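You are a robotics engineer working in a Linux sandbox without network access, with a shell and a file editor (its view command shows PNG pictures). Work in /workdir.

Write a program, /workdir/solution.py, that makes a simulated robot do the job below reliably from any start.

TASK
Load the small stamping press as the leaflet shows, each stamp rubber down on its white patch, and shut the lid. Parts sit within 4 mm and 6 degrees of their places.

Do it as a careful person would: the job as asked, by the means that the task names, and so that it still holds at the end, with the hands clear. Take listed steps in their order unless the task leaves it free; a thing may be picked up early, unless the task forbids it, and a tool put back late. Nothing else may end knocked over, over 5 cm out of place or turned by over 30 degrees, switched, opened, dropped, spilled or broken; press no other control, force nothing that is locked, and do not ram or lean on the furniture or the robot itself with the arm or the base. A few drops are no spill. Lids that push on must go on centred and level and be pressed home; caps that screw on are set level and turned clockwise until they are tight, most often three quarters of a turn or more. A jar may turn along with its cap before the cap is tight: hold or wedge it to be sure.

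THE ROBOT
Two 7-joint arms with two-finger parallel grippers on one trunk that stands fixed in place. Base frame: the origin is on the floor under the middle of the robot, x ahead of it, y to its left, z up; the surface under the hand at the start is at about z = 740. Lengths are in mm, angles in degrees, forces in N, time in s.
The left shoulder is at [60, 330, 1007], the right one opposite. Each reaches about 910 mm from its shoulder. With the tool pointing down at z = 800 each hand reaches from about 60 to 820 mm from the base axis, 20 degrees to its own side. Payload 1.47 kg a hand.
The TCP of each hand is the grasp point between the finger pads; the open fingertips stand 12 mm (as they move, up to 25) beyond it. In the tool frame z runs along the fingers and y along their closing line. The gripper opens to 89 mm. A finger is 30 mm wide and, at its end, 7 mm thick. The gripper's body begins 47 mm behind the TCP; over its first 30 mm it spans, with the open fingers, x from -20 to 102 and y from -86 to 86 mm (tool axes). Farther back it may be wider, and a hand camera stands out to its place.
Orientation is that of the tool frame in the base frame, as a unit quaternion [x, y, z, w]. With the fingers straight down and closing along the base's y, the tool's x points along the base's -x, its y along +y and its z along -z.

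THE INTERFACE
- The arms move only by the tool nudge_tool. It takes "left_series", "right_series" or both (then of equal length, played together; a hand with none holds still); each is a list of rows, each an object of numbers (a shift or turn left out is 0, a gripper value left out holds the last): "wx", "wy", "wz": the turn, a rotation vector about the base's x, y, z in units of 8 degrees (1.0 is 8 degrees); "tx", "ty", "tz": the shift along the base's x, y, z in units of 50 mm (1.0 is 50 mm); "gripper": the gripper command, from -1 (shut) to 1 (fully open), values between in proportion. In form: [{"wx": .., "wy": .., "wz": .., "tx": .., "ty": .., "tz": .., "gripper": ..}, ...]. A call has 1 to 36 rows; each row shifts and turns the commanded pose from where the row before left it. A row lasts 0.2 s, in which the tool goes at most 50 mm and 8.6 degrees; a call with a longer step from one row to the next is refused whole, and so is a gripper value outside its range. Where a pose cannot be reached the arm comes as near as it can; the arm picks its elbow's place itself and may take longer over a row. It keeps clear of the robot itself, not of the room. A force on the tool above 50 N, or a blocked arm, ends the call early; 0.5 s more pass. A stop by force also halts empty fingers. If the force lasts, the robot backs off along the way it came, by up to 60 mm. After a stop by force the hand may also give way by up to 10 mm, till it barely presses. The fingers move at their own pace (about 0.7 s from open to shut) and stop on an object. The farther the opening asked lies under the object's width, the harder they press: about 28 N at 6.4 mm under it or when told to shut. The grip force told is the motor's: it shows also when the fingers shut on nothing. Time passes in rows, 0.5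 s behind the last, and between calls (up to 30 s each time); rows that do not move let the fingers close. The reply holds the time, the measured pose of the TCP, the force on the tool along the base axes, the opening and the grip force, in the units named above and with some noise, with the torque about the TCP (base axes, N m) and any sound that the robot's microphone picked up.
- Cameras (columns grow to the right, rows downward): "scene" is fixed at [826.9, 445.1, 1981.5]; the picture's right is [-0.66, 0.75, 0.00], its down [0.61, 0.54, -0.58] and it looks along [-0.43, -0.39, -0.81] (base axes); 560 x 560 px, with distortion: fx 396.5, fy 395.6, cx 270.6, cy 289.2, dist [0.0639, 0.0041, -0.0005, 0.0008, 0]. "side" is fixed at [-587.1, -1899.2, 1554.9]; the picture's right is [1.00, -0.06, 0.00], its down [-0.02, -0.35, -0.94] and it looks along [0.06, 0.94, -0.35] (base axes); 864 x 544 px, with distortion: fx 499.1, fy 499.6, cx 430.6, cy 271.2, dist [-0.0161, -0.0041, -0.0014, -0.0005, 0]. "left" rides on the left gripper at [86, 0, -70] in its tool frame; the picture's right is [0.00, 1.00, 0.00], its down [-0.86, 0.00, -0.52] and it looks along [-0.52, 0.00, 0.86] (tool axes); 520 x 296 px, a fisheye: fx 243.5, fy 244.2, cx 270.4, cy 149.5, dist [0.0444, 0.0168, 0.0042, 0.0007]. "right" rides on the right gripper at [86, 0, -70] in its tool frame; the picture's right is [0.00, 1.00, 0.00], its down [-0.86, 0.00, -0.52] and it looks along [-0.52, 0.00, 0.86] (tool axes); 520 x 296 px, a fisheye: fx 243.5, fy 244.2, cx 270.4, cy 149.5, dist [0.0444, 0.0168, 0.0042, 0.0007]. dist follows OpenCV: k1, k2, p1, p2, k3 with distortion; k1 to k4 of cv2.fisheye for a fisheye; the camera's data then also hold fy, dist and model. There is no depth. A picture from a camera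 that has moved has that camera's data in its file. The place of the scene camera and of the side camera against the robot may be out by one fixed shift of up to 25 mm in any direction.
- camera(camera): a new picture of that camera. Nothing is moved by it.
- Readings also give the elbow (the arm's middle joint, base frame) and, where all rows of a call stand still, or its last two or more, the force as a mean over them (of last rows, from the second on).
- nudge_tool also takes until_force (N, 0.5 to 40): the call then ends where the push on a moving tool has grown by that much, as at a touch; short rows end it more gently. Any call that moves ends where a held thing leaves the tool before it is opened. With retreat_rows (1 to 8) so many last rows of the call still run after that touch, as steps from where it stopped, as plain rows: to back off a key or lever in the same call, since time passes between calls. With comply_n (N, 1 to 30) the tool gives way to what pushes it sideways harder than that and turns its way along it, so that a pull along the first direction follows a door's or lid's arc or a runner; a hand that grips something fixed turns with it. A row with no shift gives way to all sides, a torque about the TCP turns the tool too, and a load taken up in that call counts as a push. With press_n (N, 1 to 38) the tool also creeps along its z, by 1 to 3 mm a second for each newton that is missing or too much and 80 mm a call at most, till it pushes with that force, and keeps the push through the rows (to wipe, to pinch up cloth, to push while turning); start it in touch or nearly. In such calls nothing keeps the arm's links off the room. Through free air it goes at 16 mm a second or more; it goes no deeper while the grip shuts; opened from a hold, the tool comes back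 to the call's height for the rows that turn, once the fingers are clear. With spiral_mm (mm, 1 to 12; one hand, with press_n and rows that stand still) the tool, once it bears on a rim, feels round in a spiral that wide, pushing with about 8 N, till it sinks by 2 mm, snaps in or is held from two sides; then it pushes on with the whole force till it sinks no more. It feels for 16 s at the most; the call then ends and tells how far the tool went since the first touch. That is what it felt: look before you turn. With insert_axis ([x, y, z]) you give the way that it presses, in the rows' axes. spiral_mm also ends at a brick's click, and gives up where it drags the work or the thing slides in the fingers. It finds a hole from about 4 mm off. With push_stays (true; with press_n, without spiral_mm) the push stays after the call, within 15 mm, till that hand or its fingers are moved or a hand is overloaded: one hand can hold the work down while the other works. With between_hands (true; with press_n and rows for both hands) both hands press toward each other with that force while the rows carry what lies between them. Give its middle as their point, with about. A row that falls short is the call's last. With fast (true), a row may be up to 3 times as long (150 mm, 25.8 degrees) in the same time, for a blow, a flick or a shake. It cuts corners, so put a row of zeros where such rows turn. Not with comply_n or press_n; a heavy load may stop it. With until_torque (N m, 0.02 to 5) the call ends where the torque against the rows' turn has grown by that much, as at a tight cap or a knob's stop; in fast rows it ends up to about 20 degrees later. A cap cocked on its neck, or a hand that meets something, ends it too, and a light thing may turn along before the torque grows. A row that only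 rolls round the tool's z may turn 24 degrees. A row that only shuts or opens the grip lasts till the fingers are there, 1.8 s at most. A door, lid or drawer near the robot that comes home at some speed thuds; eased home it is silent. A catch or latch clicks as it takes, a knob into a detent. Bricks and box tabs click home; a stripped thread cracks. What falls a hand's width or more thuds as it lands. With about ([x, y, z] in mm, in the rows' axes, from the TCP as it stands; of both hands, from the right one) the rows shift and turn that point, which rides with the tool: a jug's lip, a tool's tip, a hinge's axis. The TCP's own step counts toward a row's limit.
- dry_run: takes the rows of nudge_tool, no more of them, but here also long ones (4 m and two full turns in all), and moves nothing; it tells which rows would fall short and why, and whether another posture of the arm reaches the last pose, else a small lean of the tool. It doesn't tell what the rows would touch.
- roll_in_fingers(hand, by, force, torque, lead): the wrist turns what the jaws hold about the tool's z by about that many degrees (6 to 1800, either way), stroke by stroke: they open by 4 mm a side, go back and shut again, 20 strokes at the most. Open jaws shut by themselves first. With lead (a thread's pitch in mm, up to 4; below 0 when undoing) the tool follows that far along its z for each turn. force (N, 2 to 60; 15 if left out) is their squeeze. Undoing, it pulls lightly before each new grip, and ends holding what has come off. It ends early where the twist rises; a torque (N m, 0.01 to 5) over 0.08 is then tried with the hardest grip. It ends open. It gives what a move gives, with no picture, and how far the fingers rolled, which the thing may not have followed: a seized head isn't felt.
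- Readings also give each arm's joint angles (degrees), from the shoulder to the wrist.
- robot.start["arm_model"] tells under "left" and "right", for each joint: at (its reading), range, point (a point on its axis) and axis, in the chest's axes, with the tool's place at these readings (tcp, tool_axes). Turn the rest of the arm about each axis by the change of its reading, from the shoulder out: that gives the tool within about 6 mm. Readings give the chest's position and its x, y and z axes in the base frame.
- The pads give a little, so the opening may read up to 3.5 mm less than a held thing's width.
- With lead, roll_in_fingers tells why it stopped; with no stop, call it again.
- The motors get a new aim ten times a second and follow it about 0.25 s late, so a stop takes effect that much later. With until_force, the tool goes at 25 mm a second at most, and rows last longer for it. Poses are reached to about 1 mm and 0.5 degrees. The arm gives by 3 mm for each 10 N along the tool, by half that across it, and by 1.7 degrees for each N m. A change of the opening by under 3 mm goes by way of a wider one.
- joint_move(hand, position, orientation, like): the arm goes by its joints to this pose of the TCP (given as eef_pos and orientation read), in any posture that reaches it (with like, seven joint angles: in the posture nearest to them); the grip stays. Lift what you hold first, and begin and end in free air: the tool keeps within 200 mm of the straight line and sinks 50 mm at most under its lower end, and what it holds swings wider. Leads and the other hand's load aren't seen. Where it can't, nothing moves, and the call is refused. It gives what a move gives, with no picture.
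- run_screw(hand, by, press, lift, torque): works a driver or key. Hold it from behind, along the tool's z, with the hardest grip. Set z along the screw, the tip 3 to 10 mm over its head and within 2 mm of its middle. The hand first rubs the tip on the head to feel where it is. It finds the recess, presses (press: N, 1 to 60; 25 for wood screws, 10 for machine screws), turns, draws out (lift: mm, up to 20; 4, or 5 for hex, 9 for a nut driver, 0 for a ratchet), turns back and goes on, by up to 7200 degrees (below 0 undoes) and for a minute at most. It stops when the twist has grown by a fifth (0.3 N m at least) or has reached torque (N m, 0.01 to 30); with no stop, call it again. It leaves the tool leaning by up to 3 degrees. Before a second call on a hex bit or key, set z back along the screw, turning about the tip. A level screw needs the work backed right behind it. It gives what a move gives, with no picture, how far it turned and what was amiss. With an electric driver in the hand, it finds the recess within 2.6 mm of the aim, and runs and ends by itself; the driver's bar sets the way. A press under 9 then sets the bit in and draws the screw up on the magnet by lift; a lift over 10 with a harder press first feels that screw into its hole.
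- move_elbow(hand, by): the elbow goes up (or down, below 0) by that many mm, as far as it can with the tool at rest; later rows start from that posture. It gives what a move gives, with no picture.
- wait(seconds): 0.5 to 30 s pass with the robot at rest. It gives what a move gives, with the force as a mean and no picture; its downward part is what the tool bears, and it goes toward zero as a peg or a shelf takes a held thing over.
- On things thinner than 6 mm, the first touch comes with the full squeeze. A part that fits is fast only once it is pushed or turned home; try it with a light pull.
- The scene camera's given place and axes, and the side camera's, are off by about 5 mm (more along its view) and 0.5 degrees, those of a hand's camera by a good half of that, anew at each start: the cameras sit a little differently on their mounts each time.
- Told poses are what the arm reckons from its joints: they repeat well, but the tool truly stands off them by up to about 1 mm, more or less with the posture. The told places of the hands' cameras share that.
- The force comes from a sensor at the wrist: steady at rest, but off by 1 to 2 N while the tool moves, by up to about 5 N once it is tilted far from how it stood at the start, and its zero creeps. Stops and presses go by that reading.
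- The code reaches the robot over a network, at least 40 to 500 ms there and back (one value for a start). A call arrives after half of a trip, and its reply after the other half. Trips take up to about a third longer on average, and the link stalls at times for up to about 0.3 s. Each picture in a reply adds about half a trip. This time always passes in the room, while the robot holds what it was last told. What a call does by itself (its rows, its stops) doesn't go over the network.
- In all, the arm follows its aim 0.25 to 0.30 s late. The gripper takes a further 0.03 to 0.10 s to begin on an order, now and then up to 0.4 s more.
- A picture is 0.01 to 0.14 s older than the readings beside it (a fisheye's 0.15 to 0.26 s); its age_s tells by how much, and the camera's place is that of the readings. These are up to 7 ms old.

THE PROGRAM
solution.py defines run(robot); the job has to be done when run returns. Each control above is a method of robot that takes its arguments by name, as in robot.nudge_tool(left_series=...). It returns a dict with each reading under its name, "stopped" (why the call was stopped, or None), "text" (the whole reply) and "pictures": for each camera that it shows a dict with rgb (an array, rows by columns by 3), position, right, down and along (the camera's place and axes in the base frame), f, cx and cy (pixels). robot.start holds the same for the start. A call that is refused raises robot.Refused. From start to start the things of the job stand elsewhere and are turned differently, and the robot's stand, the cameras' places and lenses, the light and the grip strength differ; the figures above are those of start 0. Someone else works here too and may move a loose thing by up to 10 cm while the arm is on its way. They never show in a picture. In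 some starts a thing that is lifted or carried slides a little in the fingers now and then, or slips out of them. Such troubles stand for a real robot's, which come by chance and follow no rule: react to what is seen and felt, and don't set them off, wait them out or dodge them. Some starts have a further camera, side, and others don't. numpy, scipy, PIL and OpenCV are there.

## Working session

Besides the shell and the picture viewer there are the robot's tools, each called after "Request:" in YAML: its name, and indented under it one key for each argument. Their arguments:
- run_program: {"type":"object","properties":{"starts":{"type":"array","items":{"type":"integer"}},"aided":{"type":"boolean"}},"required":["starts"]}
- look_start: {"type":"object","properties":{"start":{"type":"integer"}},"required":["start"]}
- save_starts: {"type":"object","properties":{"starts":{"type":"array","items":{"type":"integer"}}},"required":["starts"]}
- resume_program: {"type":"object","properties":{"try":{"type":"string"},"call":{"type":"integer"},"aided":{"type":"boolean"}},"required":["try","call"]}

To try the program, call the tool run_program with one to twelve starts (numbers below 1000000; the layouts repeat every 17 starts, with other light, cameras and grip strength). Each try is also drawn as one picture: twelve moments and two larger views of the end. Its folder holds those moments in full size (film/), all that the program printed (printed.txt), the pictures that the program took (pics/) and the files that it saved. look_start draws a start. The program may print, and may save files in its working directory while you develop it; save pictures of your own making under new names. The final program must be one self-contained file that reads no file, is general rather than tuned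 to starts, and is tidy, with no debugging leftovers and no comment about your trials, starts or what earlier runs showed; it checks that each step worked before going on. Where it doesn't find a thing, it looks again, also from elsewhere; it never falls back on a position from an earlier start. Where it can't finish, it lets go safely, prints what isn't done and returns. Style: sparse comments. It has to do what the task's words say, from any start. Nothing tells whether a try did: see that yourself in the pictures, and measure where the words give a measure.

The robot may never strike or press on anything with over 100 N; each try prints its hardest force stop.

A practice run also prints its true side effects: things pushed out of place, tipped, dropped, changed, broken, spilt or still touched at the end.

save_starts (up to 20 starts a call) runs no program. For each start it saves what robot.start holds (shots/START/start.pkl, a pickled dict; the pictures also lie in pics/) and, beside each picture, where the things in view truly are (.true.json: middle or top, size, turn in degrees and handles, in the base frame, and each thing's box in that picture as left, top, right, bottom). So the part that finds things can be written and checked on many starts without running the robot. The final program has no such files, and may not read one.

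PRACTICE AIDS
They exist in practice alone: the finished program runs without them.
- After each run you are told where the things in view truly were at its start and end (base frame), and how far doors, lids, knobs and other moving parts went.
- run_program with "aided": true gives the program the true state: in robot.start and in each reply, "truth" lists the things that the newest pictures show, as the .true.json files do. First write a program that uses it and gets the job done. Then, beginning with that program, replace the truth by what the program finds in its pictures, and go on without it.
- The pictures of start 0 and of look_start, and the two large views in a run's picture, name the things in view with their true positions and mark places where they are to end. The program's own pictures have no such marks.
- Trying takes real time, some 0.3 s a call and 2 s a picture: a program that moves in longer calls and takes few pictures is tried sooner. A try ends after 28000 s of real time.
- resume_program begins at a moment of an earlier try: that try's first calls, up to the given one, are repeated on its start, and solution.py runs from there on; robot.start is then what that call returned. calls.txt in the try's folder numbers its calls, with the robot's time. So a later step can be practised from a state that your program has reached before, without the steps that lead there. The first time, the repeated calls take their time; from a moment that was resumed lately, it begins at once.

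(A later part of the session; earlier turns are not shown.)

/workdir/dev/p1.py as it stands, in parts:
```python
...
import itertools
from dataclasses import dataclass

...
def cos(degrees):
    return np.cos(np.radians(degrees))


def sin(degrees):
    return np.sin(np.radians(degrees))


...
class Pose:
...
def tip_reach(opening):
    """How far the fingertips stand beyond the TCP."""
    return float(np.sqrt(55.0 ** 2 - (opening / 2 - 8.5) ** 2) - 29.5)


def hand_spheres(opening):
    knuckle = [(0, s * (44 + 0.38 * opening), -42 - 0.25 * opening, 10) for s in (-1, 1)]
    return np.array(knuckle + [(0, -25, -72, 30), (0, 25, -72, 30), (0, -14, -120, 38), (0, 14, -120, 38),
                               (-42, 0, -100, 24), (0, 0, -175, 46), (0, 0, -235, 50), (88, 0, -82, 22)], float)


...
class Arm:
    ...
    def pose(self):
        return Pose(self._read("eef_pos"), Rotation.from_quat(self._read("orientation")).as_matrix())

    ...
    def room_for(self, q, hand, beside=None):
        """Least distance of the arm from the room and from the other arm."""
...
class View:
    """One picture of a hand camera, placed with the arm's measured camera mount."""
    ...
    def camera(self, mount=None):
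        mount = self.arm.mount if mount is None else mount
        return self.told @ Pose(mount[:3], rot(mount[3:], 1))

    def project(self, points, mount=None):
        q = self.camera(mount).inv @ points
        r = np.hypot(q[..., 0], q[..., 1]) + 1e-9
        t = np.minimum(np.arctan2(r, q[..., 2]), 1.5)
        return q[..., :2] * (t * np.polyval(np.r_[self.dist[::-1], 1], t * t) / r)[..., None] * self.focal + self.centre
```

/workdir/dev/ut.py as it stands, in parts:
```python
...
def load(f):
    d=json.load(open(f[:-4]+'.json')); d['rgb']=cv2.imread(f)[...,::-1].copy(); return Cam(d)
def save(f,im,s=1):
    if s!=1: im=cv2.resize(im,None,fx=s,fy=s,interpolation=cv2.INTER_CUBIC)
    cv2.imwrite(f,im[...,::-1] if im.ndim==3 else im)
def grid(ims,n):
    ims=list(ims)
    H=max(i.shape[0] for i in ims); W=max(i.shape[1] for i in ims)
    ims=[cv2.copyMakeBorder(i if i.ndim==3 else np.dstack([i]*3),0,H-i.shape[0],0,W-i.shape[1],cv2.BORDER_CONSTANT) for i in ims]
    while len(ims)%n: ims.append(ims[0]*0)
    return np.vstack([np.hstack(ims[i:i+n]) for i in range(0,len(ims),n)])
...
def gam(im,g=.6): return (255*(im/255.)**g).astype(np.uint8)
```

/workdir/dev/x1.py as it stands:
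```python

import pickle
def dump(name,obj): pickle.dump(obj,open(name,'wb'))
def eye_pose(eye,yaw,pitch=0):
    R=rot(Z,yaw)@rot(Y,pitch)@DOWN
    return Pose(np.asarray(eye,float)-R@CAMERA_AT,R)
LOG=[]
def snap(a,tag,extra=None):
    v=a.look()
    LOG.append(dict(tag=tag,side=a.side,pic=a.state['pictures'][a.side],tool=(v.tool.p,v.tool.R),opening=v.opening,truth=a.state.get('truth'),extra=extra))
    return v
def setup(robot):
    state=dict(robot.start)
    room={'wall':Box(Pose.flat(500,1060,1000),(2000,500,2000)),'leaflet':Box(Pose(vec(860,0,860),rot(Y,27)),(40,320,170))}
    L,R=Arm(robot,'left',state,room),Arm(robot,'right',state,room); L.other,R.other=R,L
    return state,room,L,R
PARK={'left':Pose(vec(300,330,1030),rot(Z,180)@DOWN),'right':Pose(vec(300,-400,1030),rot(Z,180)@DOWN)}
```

Request:
run_program:
  starts: [22,24,30,32,27,18]
  aided: true

```text
start 22: the program ran to its end; ended at 123 s after 91 calls; force stops 0; side effects: none; picture: runs/011_start22/film.png
truly, at the start (base frame, mm): small stamping press middle [678.0, -73.0, 749.0], turned -90.0 degrees; daisy rubber stamp middle [745.0, 262.0, 752.0], turned 90.0 degrees; butterfly rubber stamp middle [745.0, 198.0, 752.0], turned 90.0 degrees; star rubber stamp middle [746.0, 134.0, 752.0], turned 90.0 degrees; leaf rubber stamp middle [678.0, 270.0, 752.0], turned 90.0 degrees; heart rubber stamp middle [677.0, 222.0, 752.0], turned 90.0 degrees; greeting rubber stamp middle [678.0, 148.0, 752.0], turned 90.0 degrees; teal magnet middle [707.0, 355.0, 744.0], turned -148.0 degrees; teal magnet middle [523.0, 306.0, 744.0], turned -122.0 degrees; teal magnet middle [800.0, 170.0, 746.0], turned -96.0 degrees; teal magnet middle [552.0, 90.0, 751.0], turned 95.0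 degrees; lilac card panel middle [639.0, -412.0, 803.0], turned -78.0 degrees; magnetic grid sheet middle [648.0, -451.0, 820.0], turned -78.0 degrees; thick foam pad middle [657.0, -490.0, 820.0], turned 102.0 degrees; stamp board middle [660.0, 200.0, 744.0], turned -90.0 degrees; small press lid middle [678.0, -262.0, 760.0], turned to 178.0 degrees (shut 0.0, open 178.0)
truly, at the end (base frame, mm): small stamping press middle [678.0, -73.0, 749.0], turned -90.0 degrees; daisy rubber stamp middle [745.0, 262.0, 752.0], turned 90.0 degrees; butterfly rubber stamp middle [745.0, 198.0, 752.0], turned 90.0 degrees; star rubber stamp middle [746.0, 134.0, 752.0], turned 90.0 degrees; heart rubber stamp middle [677.0, 222.0, 752.0], turned 90.0 degrees; greeting rubber stamp middle [678.0, 148.0, 752.0], turned 90.0 degrees; teal magnet middle [707.0, 355.0, 744.0], turned -148.0 degrees; teal magnet middle [800.0, 170.0, 746.0], turned -96.0 degrees; teal magnet middle [552.0, 90.0, 751.0], turned 95.0 degrees; lilac card panel middle [639.0, -412.0, 803.0], turned -78.0 degrees; magnetic grid sheet middle [648.0, -451.0, 820.0], turned -78.0 degrees; thick foam pad middle [657.0, -490.0, 820.0], turned 102.0 degrees; sheet holder middle [648.0, -451.0, 756.0], turned -78.0 degrees
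truly, parts that move: small press lid turns from 0 (shut) to 178 (open) degrees: 178 at the start, 178 to 178 on the way, 178 at the end

start 24: the program ran to its end; ended at 123 s after 90 calls; force stops 0; side effects: none; picture: runs/011_start24/film.png
truly, at the start (base frame, mm): small stamping press middle [608.0, -35.0, 749.0], turned 171.0 degrees; daisy rubber stamp middle [695.0, 412.0, 752.0], turned 90.0 degrees; butterfly rubber stamp middle [695.0, 348.0, 752.0], turned 90.0 degrees; star rubber stamp middle [697.0, 284.0, 752.0], turned 90.0 degrees; leaf rubber stamp middle [628.0, 420.0, 752.0], turned 90.0 degrees; heart rubber stamp middle [628.0, 372.0, 752.0], turned 90.0 degrees; greeting rubber stamp middle [628.0, 298.0, 752.0], turned 90.0 degrees; teal magnet middle [525.0, 260.0, 752.0], turned -170.0 degrees; teal magnet middle [384.0, 363.0, 744.0], turned -1.0 degrees; teal magnet middle [450.0, 225.0, 744.0], turned 91.0 degrees; teal magnet middle [452.0, 85.0, 744.0], turned 56.0 degrees; lilac card panel middle [598.0, -253.0, 803.0], turned -77.0 degrees; magnetic grid sheet middle [606.0, -292.0, 820.0], turned -77.0 degrees; thick foam pad middle [615.0, -331.0, 820.0], turned 103.0 degrees; small press lid middle [421.0, -5.0, 760.0], turned to 178.0 degrees (shut 0.0, open 178.0); teal napkin middle [617.0, 612.0, 762.0], its own corners [[526.0, 675.0, 783.0], [540.0, 547.0, 744.0], [700.0, 553.0, 744.0], [675.0, 673.0, 744.0]], 29% lying open
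truly, at the end (base frame, mm): small stamping press middle [608.0, -35.0, 749.0], turned 171.0 degrees; daisy rubber stamp middle [695.0, 412.0, 752.0], turned 90.0 degrees; butterfly rubber stamp middle [695.0, 348.0, 752.0], turned 90.0 degrees; star rubber stamp middle [697.0, 284.0, 752.0], turned 90.0 degrees; leaf rubber stamp middle [628.0, 420.0, 752.0], turned 90.0 degrees; heart rubber stamp middle [628.0, 372.0, 752.0], turned 90.0 degrees; greeting rubber stamp middle [628.0, 298.0, 752.0], turned 90.0 degrees; teal magnet middle [525.0, 260.0, 752.0], turned -170.0 degrees; teal magnet middle [384.0, 363.0, 744.0], turned -1.0 degrees; teal magnet middle [450.0, 225.0, 744.0], turned 91.0 degrees; teal magnet middle [452.0, 85.0, 744.0], turned 56.0 degrees; lilac card panel middle [598.0, -253.0, 803.0], turned -77.0 degrees; magnetic grid sheet middle [606.0, -292.0, 820.0], turned -77.0 degrees; thick foam pad middle [615.0, -331.0, 820.0], turned 103.0 degrees; stamp board middle [610.0, 350.0, 744.0], turned -90.0 degrees; sheet holder middle [606.0, -292.0, 756.0], turned -77.0 degrees
truly, parts that move: small press lid turns from 0 (shut) to 178 (open) degrees: 178 at the start, 178 to 178 on the way, 178 at the end

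start 30: the program ran to its end; ended at 147 s after 92 calls; force stops 0; side effects: none; picture: runs/011_start30/film.png
truly, at the start (base frame, mm): small stamping press middle [589.0, -37.0, 749.0], turned 122.0 degrees; daisy rubber stamp middle [695.0, 362.0, 752.0], turned 90.0 degrees; butterfly rubber stamp middle [695.0, 298.0, 752.0], turned 90.0 degrees; star rubber stamp middle [696.0, 234.0, 752.0], turned 90.0 degrees; leaf rubber stamp middle [628.0, 370.0, 752.0], turned 90.0 degrees; heart rubber stamp middle [627.0, 322.0, 752.0], turned 90.0 degrees; greeting rubber stamp middle [628.0, 248.0, 752.0], turned 90.0 degrees; teal magnet middle [706.0, 423.0, 746.0], turned -171.0 degrees; teal magnet middle [385.0, 242.0, 744.0], turned -19.0 degrees; teal magnet middle [475.0, 304.0, 744.0], turned -86.0 degrees; teal magnet middle [606.0, 445.0, 744.0], turned 50.0 degrees; lilac card panel middle [646.0, -293.0, 803.0], turned -102.0 degrees; magnetic grid sheet middle [637.0, -332.0, 820.0], turned -102.0 degrees; thick foam pad middle [629.0, -372.0, 820.0], turned 78.0 degrees; sheet holder middle [637.0, -332.0, 756.0], turned -102.0 degrees; small press lid middle [488.0, 124.0, 760.0], turned to 178.0 degrees (shut 0.0, open 178.0)
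truly, at the end (base frame, mm): small stamping press middle [589.0, -37.0, 749.0], turned 122.0 degrees; daisy rubber stamp middle [695.0, 362.0, 752.0], turned 90.0 degrees; butterfly rubber stamp middle [695.0, 298.0, 752.0], turned 90.0 degrees; star rubber stamp middle [696.0, 234.0, 752.0], turned 90.0 degrees; leaf rubber stamp middle [628.0, 370.0, 752.0], turned 90.0 degrees; heart rubber stamp middle [627.0, 322.0, 752.0], turned 90.0 degrees; greeting rubber stamp middle [628.0, 248.0, 752.0], turned 90.0 degrees; teal magnet middle [706.0, 423.0, 746.0], turned -171.0 degrees; teal magnet middle [385.0, 242.0, 744.0], turned -19.0 degrees; teal magnet middle [475.0, 304.0, 744.0], turned -86.0 degrees; teal magnet middle [606.0, 445.0, 744.0], turned 50.0 degrees; lilac card panel middle [646.0, -293.0, 803.0], turned -102.0 degrees; magnetic grid sheet middle [637.0, -332.0, 820.0], turned -102.0 degrees; thick foam pad middle [629.0, -372.0, 820.0], turned 78.0 degrees; small press lid middle [488.0, 124.0, 760.0], turned to 178.0 degrees (shut 0.0, open 178.0); stamp board middle [610.0, 300.0, 744.0], turned -90.0 degrees
truly, parts that move: small press lid turns from 0 (shut) to 178 (open) degrees: 178 at the start, 178 to 178 on the way, 178 at the end

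start 32: the program ran to its end; ended at 123 s after 94 calls; force stops 0; side effects: none; picture: runs/011_start32/film.png
truly, at the start (base frame, mm): small stamping press middle [562.0, -157.0, 749.0], turned 82.0 degrees; daisy rubber stamp middle [695.0, 262.0, 752.0], turned 90.0 degrees; butterfly rubber stamp middle [695.0, 198.0, 752.0], turned 90.0 degrees; star rubber stamp middle [696.0, 134.0, 752.0], turned 90.0 degrees; leaf rubber stamp middle [628.0, 270.0, 752.0], turned 90.0 degrees; heart rubber stamp middle [627.0, 222.0, 752.0], turned 90.0 degrees; greeting rubber stamp middle [628.0, 148.0, 752.0], turned 90.0 degrees; teal magnet middle [801.0, 213.0, 744.0], turned -4.0 degrees; teal magnet middle [538.0, 250.0, 752.0], turned -36.0 degrees; teal magnet middle [698.0, 320.0, 749.0], turned -60.0 degrees; teal magnet middle [467.0, 241.0, 746.0], turned -100.0 degrees; lilac card panel middle [596.0, -393.0, 803.0], turned -81.0 degrees; magnetic grid sheet middle [602.0, -433.0, 820.0], turned -81.0 degrees; thick foam pad middle [608.0, -472.0, 820.0], turned 99.0 degrees; sheet holder middle [602.0, -433.0, 756.0], turned -81.0 degrees; small press lid middle [589.0, 31.0, 760.0], turned to 178.0 degrees (shut 0.0, open 178.0)
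truly, at the end (base frame, mm): small stamping press middle [562.0, -157.0, 749.0], turned 82.0 degrees; daisy rubber stamp middle [695.0, 262.0, 752.0], turned 90.0 degrees; butterfly rubber stamp middle [695.0, 198.0, 752.0], turned 90.0 degrees; star rubber stamp middle [696.0, 134.0, 752.0], turned 90.0 degrees; leaf rubber stamp middle [628.0, 270.0, 752.0], turned 90.0 degrees; heart rubber stamp middle [627.0, 222.0, 752.0], turned 90.0 degrees; greeting rubber stamp middle [628.0, 148.0, 752.0], turned 90.0 degrees; teal magnet middle [801.0, 213.0, 744.0], turned -4.0 degrees; teal magnet middle [538.0, 250.0, 752.0], turned -36.0 degrees; teal magnet middle [698.0, 320.0, 749.0], turned -60.0 degrees; teal magnet middle [467.0, 241.0, 746.0], turned -100.0 degrees; lilac card panel middle [596.0, -393.0, 803.0], turned -81.0 degrees; magnetic grid sheet middle [602.0, -433.0, 820.0], turned -81.0 degrees; thick foam pad middle [608.0, -472.0, 820.0], turned 99.0 degrees; sheet holder middle [602.0, -433.0, 756.0], turned -81.0 degrees; teal napkin middle [617.0, 462.0, 762.0], its own corners [[526.0, 526.0, 783.0], [540.0, 397.0, 744.0], [699.0, 404.0, 744.0], [674.0, 523.0, 744.0]], 29% lying open
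truly, parts that move: small press lid turns from 0 (shut) to 178 (open) degrees: 178 at the start, 178 to 178 on the way, 178 at the end

start 27: the program ran to its end; ended at 121 s after 91 calls; force stops 0; side effects: none; picture: runs/011_start27/film.png
truly, at the start (base frame, mm): small stamping press middle [406.0, 0.0, 749.0], turned 79.0 degrees; daisy rubber stamp middle [695.0, 412.0, 752.0], turned 90.0 degrees; butterfly rubber stamp middle [695.0, 348.0, 752.0], turned 90.0 degrees; star rubber stamp middle [697.0, 284.0, 752.0], turned 90.0 degrees; leaf rubber stamp middle [628.0, 420.0, 752.0], turned 90.0 degrees; heart rubber stamp middle [628.0, 372.0, 752.0], turned 90.0 degrees; greeting rubber stamp middle [628.0, 298.0, 752.0], turned 90.0 degrees; teal magnet middle [446.0, 205.0, 744.0], turned -30.0 degrees; teal magnet middle [756.0, 360.0, 744.0], turned -135.0 degrees; teal magnet middle [460.0, 282.0, 744.0], turned -84.0 degrees; teal magnet middle [384.0, 310.0, 744.0], turned 97.0 degrees; lilac card panel middle [579.0, -231.0, 803.0], turned -114.0 degrees; magnetic grid sheet middle [562.0, -268.0, 820.0], turned -114.0 degrees; thick foam pad middle [546.0, -304.0, 820.0], turned 66.0 degrees; stamp board middle [610.0, 350.0, 744.0], turned -90.0 degrees; small press lid middle [441.0, 187.0, 760.0], turned to 178.0 degrees (shut 0.0, open 178.0)
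truly, at the end (base frame, mm): small stamping press middle [406.0, 0.0, 749.0], turned 79.0 degrees; daisy rubber stamp middle [695.0, 412.0, 752.0], turned 90.0 degrees; butterfly rubber stamp middle [695.0, 348.0, 752.0], turned 90.0 degrees; star rubber stamp middle [697.0, 284.0, 752.0], turned 90.0 degrees; leaf rubber stamp middle [628.0, 420.0, 752.0], turned 90.0 degrees; heart rubber stamp middle [628.0, 372.0, 752.0], turned 90.0 degrees; greeting rubber stamp middle [628.0, 298.0, 752.0], turned 90.0 degrees; teal magnet middle [446.0, 205.0, 744.0], turned -30.0 degrees; teal magnet middle [756.0, 360.0, 744.0], turned -135.0 degrees; teal magnet middle [460.0, 282.0, 744.0], turned -84.0 degrees; teal magnet middle [384.0, 310.0, 744.0], turned 97.0 degrees; lilac card panel middle [579.0, -231.0, 803.0], turned -114.0 degrees; magnetic grid sheet middle [562.0, -268.0, 820.0], turned -114.0 degrees; thick foam pad middle [546.0, -304.0, 820.0], turned 66.0 degrees; small press lid middle [441.0, 187.0, 760.0], turned to 178.0 degrees (shut 0.0, open 178.0); sheet holder middle [562.0, -268.0, 756.0], turned -114.0 degrees
truly, parts that move: small press lid turns from 0 (shut) to 178 (open) degrees: 178 at the start, 178 to 178 on the way, 178 at the end

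start 18: the program crashed; ended at 0 s after 0 calls; force stops 0; side effects: none; picture: runs/011_start18/film.png
truly, at the start (base frame, mm): small stamping press middle [651.0, 10.0, 749.0], turned 151.0 degrees; daisy rubber stamp middle [745.0, 362.0, 752.0], turned 90.0 degrees; butterfly rubber stamp middle [745.0, 298.0, 752.0], turned 90.0 degrees; star rubber stamp middle [746.0, 234.0, 752.0], turned 90.0 degrees; leaf rubber stamp middle [678.0, 370.0, 752.0], turned 90.0 degrees; heart rubber stamp middle [677.0, 322.0, 752.0], turned 90.0 degrees; greeting rubber stamp middle [678.0, 248.0, 752.0], turned 90.0 degrees; teal magnet middle [695.0, 438.0, 744.0], turned -176.0 degrees; teal magnet middle [804.0, 289.0, 744.0], turned 93.0 degrees; teal magnet middle [511.0, 318.0, 744.0], turned 170.0 degrees; teal magnet middle [562.0, 440.0, 744.0], turned -29.0 degrees; lilac card panel middle [636.0, -300.0, 803.0], turned -86.0 degrees; magnetic grid sheet middle [639.0, -340.0, 820.0], turned -86.0 degrees; thick foam pad middle [642.0, -380.0, 820.0], turned 94.0 degrees; stamp board middle [660.0, 300.0, 744.0], turned -90.0 degrees; small press lid middle [486.0, 103.0, 760.0], turned to 178.0 degrees (shut 0.0, open 178.0)
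truly, at the end (base frame, mm): small stamping press middle [651.0, 10.0, 749.0], turned 151.0 degrees; daisy rubber stamp middle [745.0, 362.0, 752.0], turned 90.0 degrees; butterfly rubber stamp middle [745.0, 298.0, 752.0], turned 90.0 degrees; star rubber stamp middle [746.0, 234.0, 752.0], turned 90.0 degrees; leaf rubber stamp middle [678.0, 370.0, 752.0], turned 90.0 degrees; heart rubber stamp middle [677.0, 322.0, 752.0], turned 90.0 degrees; greeting rubber stamp middle [678.0, 248.0, 752.0], turned 90.0 degrees; teal magnet middle [695.0, 438.0, 744.0], turned -176.0 degrees; teal magnet middle [804.0, 289.0, 744.0], turned 93.0 degrees; teal magnet middle [511.0, 318.0, 744.0], turned 170.0 degrees; teal magnet middle [562.0, 440.0, 744.0], turned -29.0 degrees; lilac card panel middle [636.0, -300.0, 803.0], turned -86.0 degrees; magnetic grid sheet middle [639.0, -340.0, 820.0], turned -86.0 degrees; thick foam pad middle [642.0, -380.0, 820.0], turned 94.0 degrees; stamp board middle [660.0, 300.0, 744.0], turned -90.0 degrees; small press lid middle [486.0, 103.0, 760.0], turned to 178.0 degrees (shut 0.0, open 178.0)
truly, parts that move: small press lid turns from 0 (shut) to 178 (open) degrees: 178 at the start, 178 to 178 on the way, 178 at the end
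Traceback (most recent call last):
  File "solution.py", line 407, in run
    go(L,PARK['left'],'park')
    ~~^^^^^^^^^^^^^^^^^^^^^^^
  File "solution.py", line 401, in go
    a.travel(pose,plan[1])
    ~~~~~~~~^^^^^^^^^^^^^^
  File "solution.py", line 288, in travel
    raise Trouble(f"the {self.side} arm finds no free way")
<run_path>.Trouble: the left arm finds no free way
```

```bash
cd /workdir; cat > /tmp/a.py <<'EOF'
import pickle,sys,numpy as np
exec(open('dev/p1.py').read()+open('dev/x1.py').read())
np.set_printoptions(suppress=True,precision=0,linewidth=200)
for s in range(17):
    st=pickle.load(open(f'shots/{s}/start.pkl','rb'))
    class Rb: start=st
    state,room,L,R=setup(Rb)
    print(s,L.pose.p,L.q,R.pose.p,R.q,round(L.room_for(L.q,hand_spheres(89))),[ (k,v['rgb'].shape) for k,v in st['pictures'].items()][2:3], np.round(st['chest position']))
print(st['arm_model']['left']['range'])
EOF
python3 /tmp/a.py
```

```text
0 [ 436.  246. 1024.] [  57.  -24.  -38.  125.  -15.   74. -154.] [ 451. -103. 1028.] [  30.   -5.   -0.  112.   -0.   73. -150.] 74 [('left', (296, 520, 3))] [  -0.   -0. 1007.]
1 [ 404.  226. 1055.] [  83.  -40.  -48.  124.  -29.   87. -135.] [ 450. -110. 1042.] [  35.   -6.   -5.  111.   -1.   75. -150.] -9 [('left', (296, 520, 3))] [   0.   -0. 1007.]
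2 [ 246.  557. 1053.] [-41. -37.  -7. 135.  -4.  82. 134.] [ 386.  -68. 1076.] [  37.  -12.    2.  112.    0.   80. -141.] -85 [('left', (296, 520, 3))] [  -0.   -0. 1007.]
3 [ 420.  195. 1055.] [  38.  -19.  -15.  121.   -5.   78. -155.] [ 444. -131. 1000.] [  53.   -9.  -24.  120.   -4.   68. -149.] 117 [('left', (296, 520, 3))] [   0.    0. 1007.]
4 [ 368.  133. 1075.] [  61.  -24.  -23.  121.   -9.   82. -138.] [ 507. -247.  987.] [  81.  -10.  -67.  118.  -10.   67. -162.] 82 [('left', (296, 520, 3))] [  -0.   -0. 1007.]
5 [ 420.  194. 1045.] [  39.  -19.  -15.  123.   -5.   76. -155.] [ 488. -282. 1013.] [  73.  -19.  -59.  118.  -17.   72. -159.] 117 [('left', (296, 520, 3))] [  -0.    0. 1007.]
6 [ 490.  360. 1033.] [  72.  -26.  -64.  115.  -24.   78. -164.] [ 378. -101. 1068.] [  49.  -17.  -11.  118.   -3.   79. -141.] 41 [('left', (296, 520, 3))] [  -0.   -0. 1007.]
7 [ 421.  274. 1044.] [  56.  -29.  -38.  126.  -18.   79. -154.] [ 382.  -88. 1082.] [  46.  -15.   -8.  113.   -2.   81. -141.] 51 [('left', (296, 520, 3))] [  -0.    0. 1007.]
8 [ 410.  214. 1042.] [  38.  -22.  -16.  126.   -6.   76. -156.] [ 437. -155. 1032.] [  84.  -21.  -50.  119.  -17.   75. -141.] 107 [('left', (296, 520, 3))] [  -0.   -0. 1007.]
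9 [ 228.  571. 1086.] [-48. -36.  -5. 129.  -3.  87. 128.] [459. -57. 990.] [  27.    2.    7.  111.   -0.   67. -145.] -98 [('left', (296, 520, 3))] [  -0.   -0. 1007.]
10 [ 234.  566. 1056.] [-46. -37.  -6. 135.  -4.  82. 130.] [ 452. -102. 1049.] [  29.   -5.    1.  109.    0.   76. -150.] -94 [('left', (296, 520, 3))] [  -0.   -0. 1007.]
11 [ 288.  516. 1018.] [-42. -37.   2. 141.   2.  76. 139.] [ 421. -193. 1019.] [  81.  -30.  -49.  126.  -23.   76. -139.] -44 [('left', (296, 520, 3))] [  -0.    0. 1007.]
12 [488. 326. 982.] [  75.  -24.  -66.  122.  -23.   69. -161.] [ 433. -165. 1059.] [  85.  -24.  -50.  116.  -19.   81. -140.] 52 [('left', (296, 520, 3))] [  -0.   -0. 1007.]
13 [ 393.  244. 1091.] [  44.  -28.  -22.  121.  -10.   86. -155.] [ 453.  -98. 1034.] [  30.   -5.    0.  111.    0.   74. -150.] 78 [('left', (296, 520, 3))] [   0.   -0. 1007.]
14 [ 412.  210. 1059.] [  84.  -36.  -48.  121.  -26.   86. -136.] [ 453.  -96. 1043.] [  31.   -4.    0.  109.    0.   75. -149.] 8 [('left', (296, 520, 3))] [   0.    0. 1007.]
15 [610. 246. 987.] [ -28.   21.   44.   93.  -15.   72. -161.] [ 429. -173. 1077.] [  84.  -26.  -48.  114.  -19.   84. -140.] 124 [('left', (296, 520, 3))] [   0.   -0. 1007.]
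16 [493. 205. 983.] [ 100.  -22.  -76.  118.  -23.   69. -146.] [ 364. -144. 1090.] [  59.  -26.  -21.  119.   -9.   85. -140.] 71 [('left', (296, 520, 3))] [  -0.    0. 1007.]
[[-175.0, 175.0], [-116.0, 118.0], [-175.0, 175.0], [-3.0, 181.0], [-175.0, 175.0], [-95.0, 178.0], [-175.0, 175.0]]
```

```bash
cd /workdir; cat > /tmp/a.py <<'EOF'
import sys; sys.path.insert(0,'dev')
from ut import *
ims=[cv2.resize(gam(cv2.imread(f'shots/{s}/pics/000_scene.png')[...,::-1],.7),(400,400),interpolation=cv2.INTER_AREA) for s in (1,2,9,10,11,5)]
ims+=[cv2.resize(gam(cv2.imread(f'shots/{s}/pics/000_left.png')[...,::-1],.7),(400,228),interpolation=cv2.INTER_AREA) for s in (1,2,9,10,11,5)]
save('v/a.png',np.vstack([grid(ims[:3],3),grid(ims[6:9],3),grid(ims[3:6],3),grid(ims[9:],3)]))
EOF
python3 /tmp/a.py
```

```text
(no output)
```

View /workdir/v/a.png

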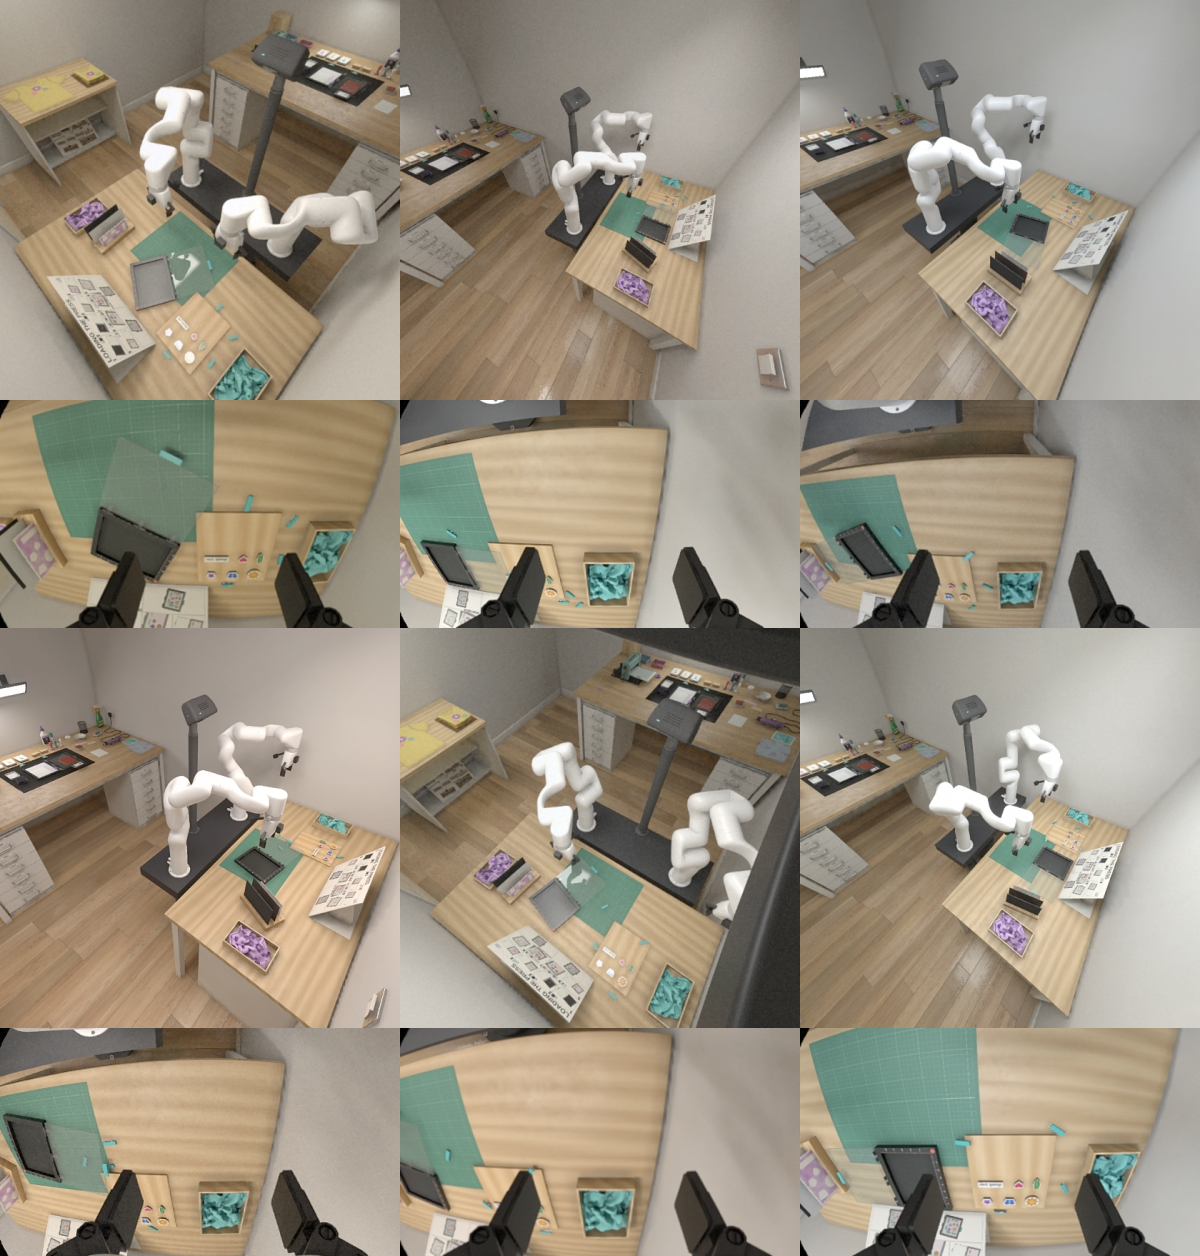

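```bash
cd /workdir; cat > dev/p2a.py <<'EOF'

    def ray(self, pixels):
        flat = (np.asarray(pixels, float) - self.centre) / self.focal
        r = np.linalg.norm(flat, axis=-1, keepdims=True) + 1e-9
        t = r
        for _ in range(8):
            t = r / np.polyval(np.r_[self.dist[::-1], 1], t * t)
        return np.concatenate([flat / r * np.sin(t), np.cos(t)], -1) @ self.camera().R.T

    @cached_property
    def clear(self):
        """1 where the picture is not hidden by the hand's own fingers."""
        mask = np.ones(self.rgb.shape[:2], np.uint8)
        inner, tip = self.opening / 2 - 1.5, tip_reach(self.opening) + 2
        for sign in (-1, 1):
            for width, near, far in ((11, tip - 14, tip), (18, tip - 42, tip - 10), (34, tip - 75, tip - 38)):
                grid = np.mgrid[-17:17:3j, inner:inner + width:3j, near:far:4j].reshape(3, -1).T * (1, sign, 1)
                cv2.fillConvexPoly(mask, cv2.convexHull(np.int32(self.project(self.tool @ grid))), 0)
        return cv2.erode(mask, np.ones((3, 3)), borderValue=0).astype(np.float32)

    def sample(self, points, image=None, mount=None):
        """The picture's values at points in space, and which of them can be seen."""
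        return self.read(self.project(points, mount), image)

    def read(self, pixels, image=None):
        image = self.rgb if image is None else image
        at = pixels.reshape(-1, 2)
        at = np.pad(at, ((0, -len(at) % 1024), (0, 0))).reshape(-1, 1024, 2).astype(np.float32)
        shape, n = pixels.shape[:-1], pixels.size // 2
        values = cv2.remap(image, at, None, cv2.INTER_LINEAR).reshape(-1, *image.shape[2:])[:n]
        return values.reshape(shape + image.shape[2:]), cv2.remap(self.clear, at, None, cv2.INTER_LINEAR).ravel()[:n].reshape(shape) > 0.99
EOF
sed -i 's/^from dataclasses import dataclass/from dataclasses import dataclass\nfrom functools import cached_property/' dev/p1.py
cat > dev/h.py <<'EOF'
import sys,pickle,glob,time,types
sys.path.insert(0,'/workdir/dev')
from ut import save,grid,gam
import os
PARTS=[f for f in ('p1','p2a','p2','p3') if os.path.exists(f'/workdir/dev/{f}.py')]
exec(compile(''.join(open(f'/workdir/dev/{f}.py').read() for f in PARTS),'/tmp/all.py','exec'))
open('/tmp/all.py','w').write(''.join(open(f'/workdir/dev/{f}.py').read() for f in PARTS))
np.set_printoptions(suppress=True,precision=2,linewidth=200)
def loadrun(d):
    D=pickle.load(open(d+'/log.pkl','rb'))
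    arms={s:types.SimpleNamespace(side=s,mount=np.zeros(6),gain=np.ones(3)) for s in ('left','right')}
    views=[]
    for e in D['log']:
        v=View(e['pic'],arms[e['side']],Pose(*e['tool']),e['opening']); v.tag=e['tag']; v.extra=e.get('extra'); v.truth=e['truth']; views.append(v)
    T={}
    for t in list(D['truth'])+[t for e in D['log'] for t in (e['truth'] or [])]: T.setdefault((t['name'],tuple(t['centre'])),t)
    return arms,views,list(T.values())
def named(T,n): return [t for t in T if n in t['name']]
def true_press(T):
    pr=named(T,'stamping press')[0]; return Pose.flat(*pr['centre'][:2],0,pr['yaw'])@Pose.flat(-3.5,0)
RUNS=[d for d in sorted(glob.glob('/workdir/runs/01[012]_start*')) if os.path.exists(d+'/log.pkl') and os.path.getsize(d+'/log.pkl')>1e6]
def u8(x): return np.clip(x,0,255).astype(np.uint8)
EOF
cat > /tmp/a.py <<'EOF'
exec(open('/workdir/dev/h.py').read())
arms,views,T=loadrun('runs/011_start32')
ims=[]
for v in views:
    if v.tag in('rack','close','survey'):
        im=gam(u8(v.rgb),.8).copy(); c,_=cv2.findContours(u8(v.clear),cv2.RETR_LIST,cv2.CHAIN_APPROX_NONE); cv2.drawContours(im,c,-1,(255,0,0),1); ims.append(im)
save('v/a.png',grid(ims[:18],3))
for d in RUNS:
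    arms,views,T=loadrun(d)
    out=[]
    for v in views:
        g=np.mgrid[250:800:10,-300:550:10,740:741].reshape(3,-1).T.astype(float)
        c,ok=v.sample(g); c=c[ok]; w=(c[:,0]>1.08*c[:,1])&(c[:,1]>1.12*c[:,2])&(c[:,0]>60)
        out.append(np.median(c[w],0).round().astype(int).tolist() if w.sum()>30 else None)
    print(d[-8:],out[:3],out[7:13])
EOF
python3 /tmp/a.py
```

```text
_start11 [[155, 125, 86], [151, 123, 88], [165, 133, 93]] [[191, 155, 113], [191, 150, 104], [189, 151, 108], [184, 147, 103], [179, 144, 104]]
0_start2 [[189, 156, 114], [179, 148, 109], [139, 124, 97]] [[182, 156, 116], [182, 155, 113], [185, 160, 120], [170, 145, 108], [174, 146, 107]]
_start22 [[190, 153, 110], [190, 166, 131], [168, 148, 119]] [[190, 161, 122], [186, 153, 114], [191, 157, 116], [177, 148, 113], [182, 153, 112], [174, 142, 104]]
_start24 [[201, 159, 109], [212, 171, 119], [195, 156, 108]] [[183, 146, 100], [211, 168, 114], [189, 149, 100], [222, 178, 123], [215, 173, 118], [240, 193, 134]]
_start27 [[175, 145, 105], [178, 149, 109], [156, 130, 95]] [[178, 147, 105], [185, 153, 108], [161, 128, 89], [171, 140, 100], [153, 124, 87], [178, 143, 101]]
_start30 [[191, 162, 123], [184, 158, 121], [185, 159, 122]] [[176, 149, 112], [190, 161, 121], [181, 152, 111], [197, 167, 126], [176, 147, 110], [198, 166, 127]]
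_start32 [[164, 138, 98], [190, 161, 115], [164, 138, 100]] [[184, 154, 109], [178, 150, 109], [122, 103, 73], [143, 122, 90], [125, 107, 77], [141, 120, 87]]
```

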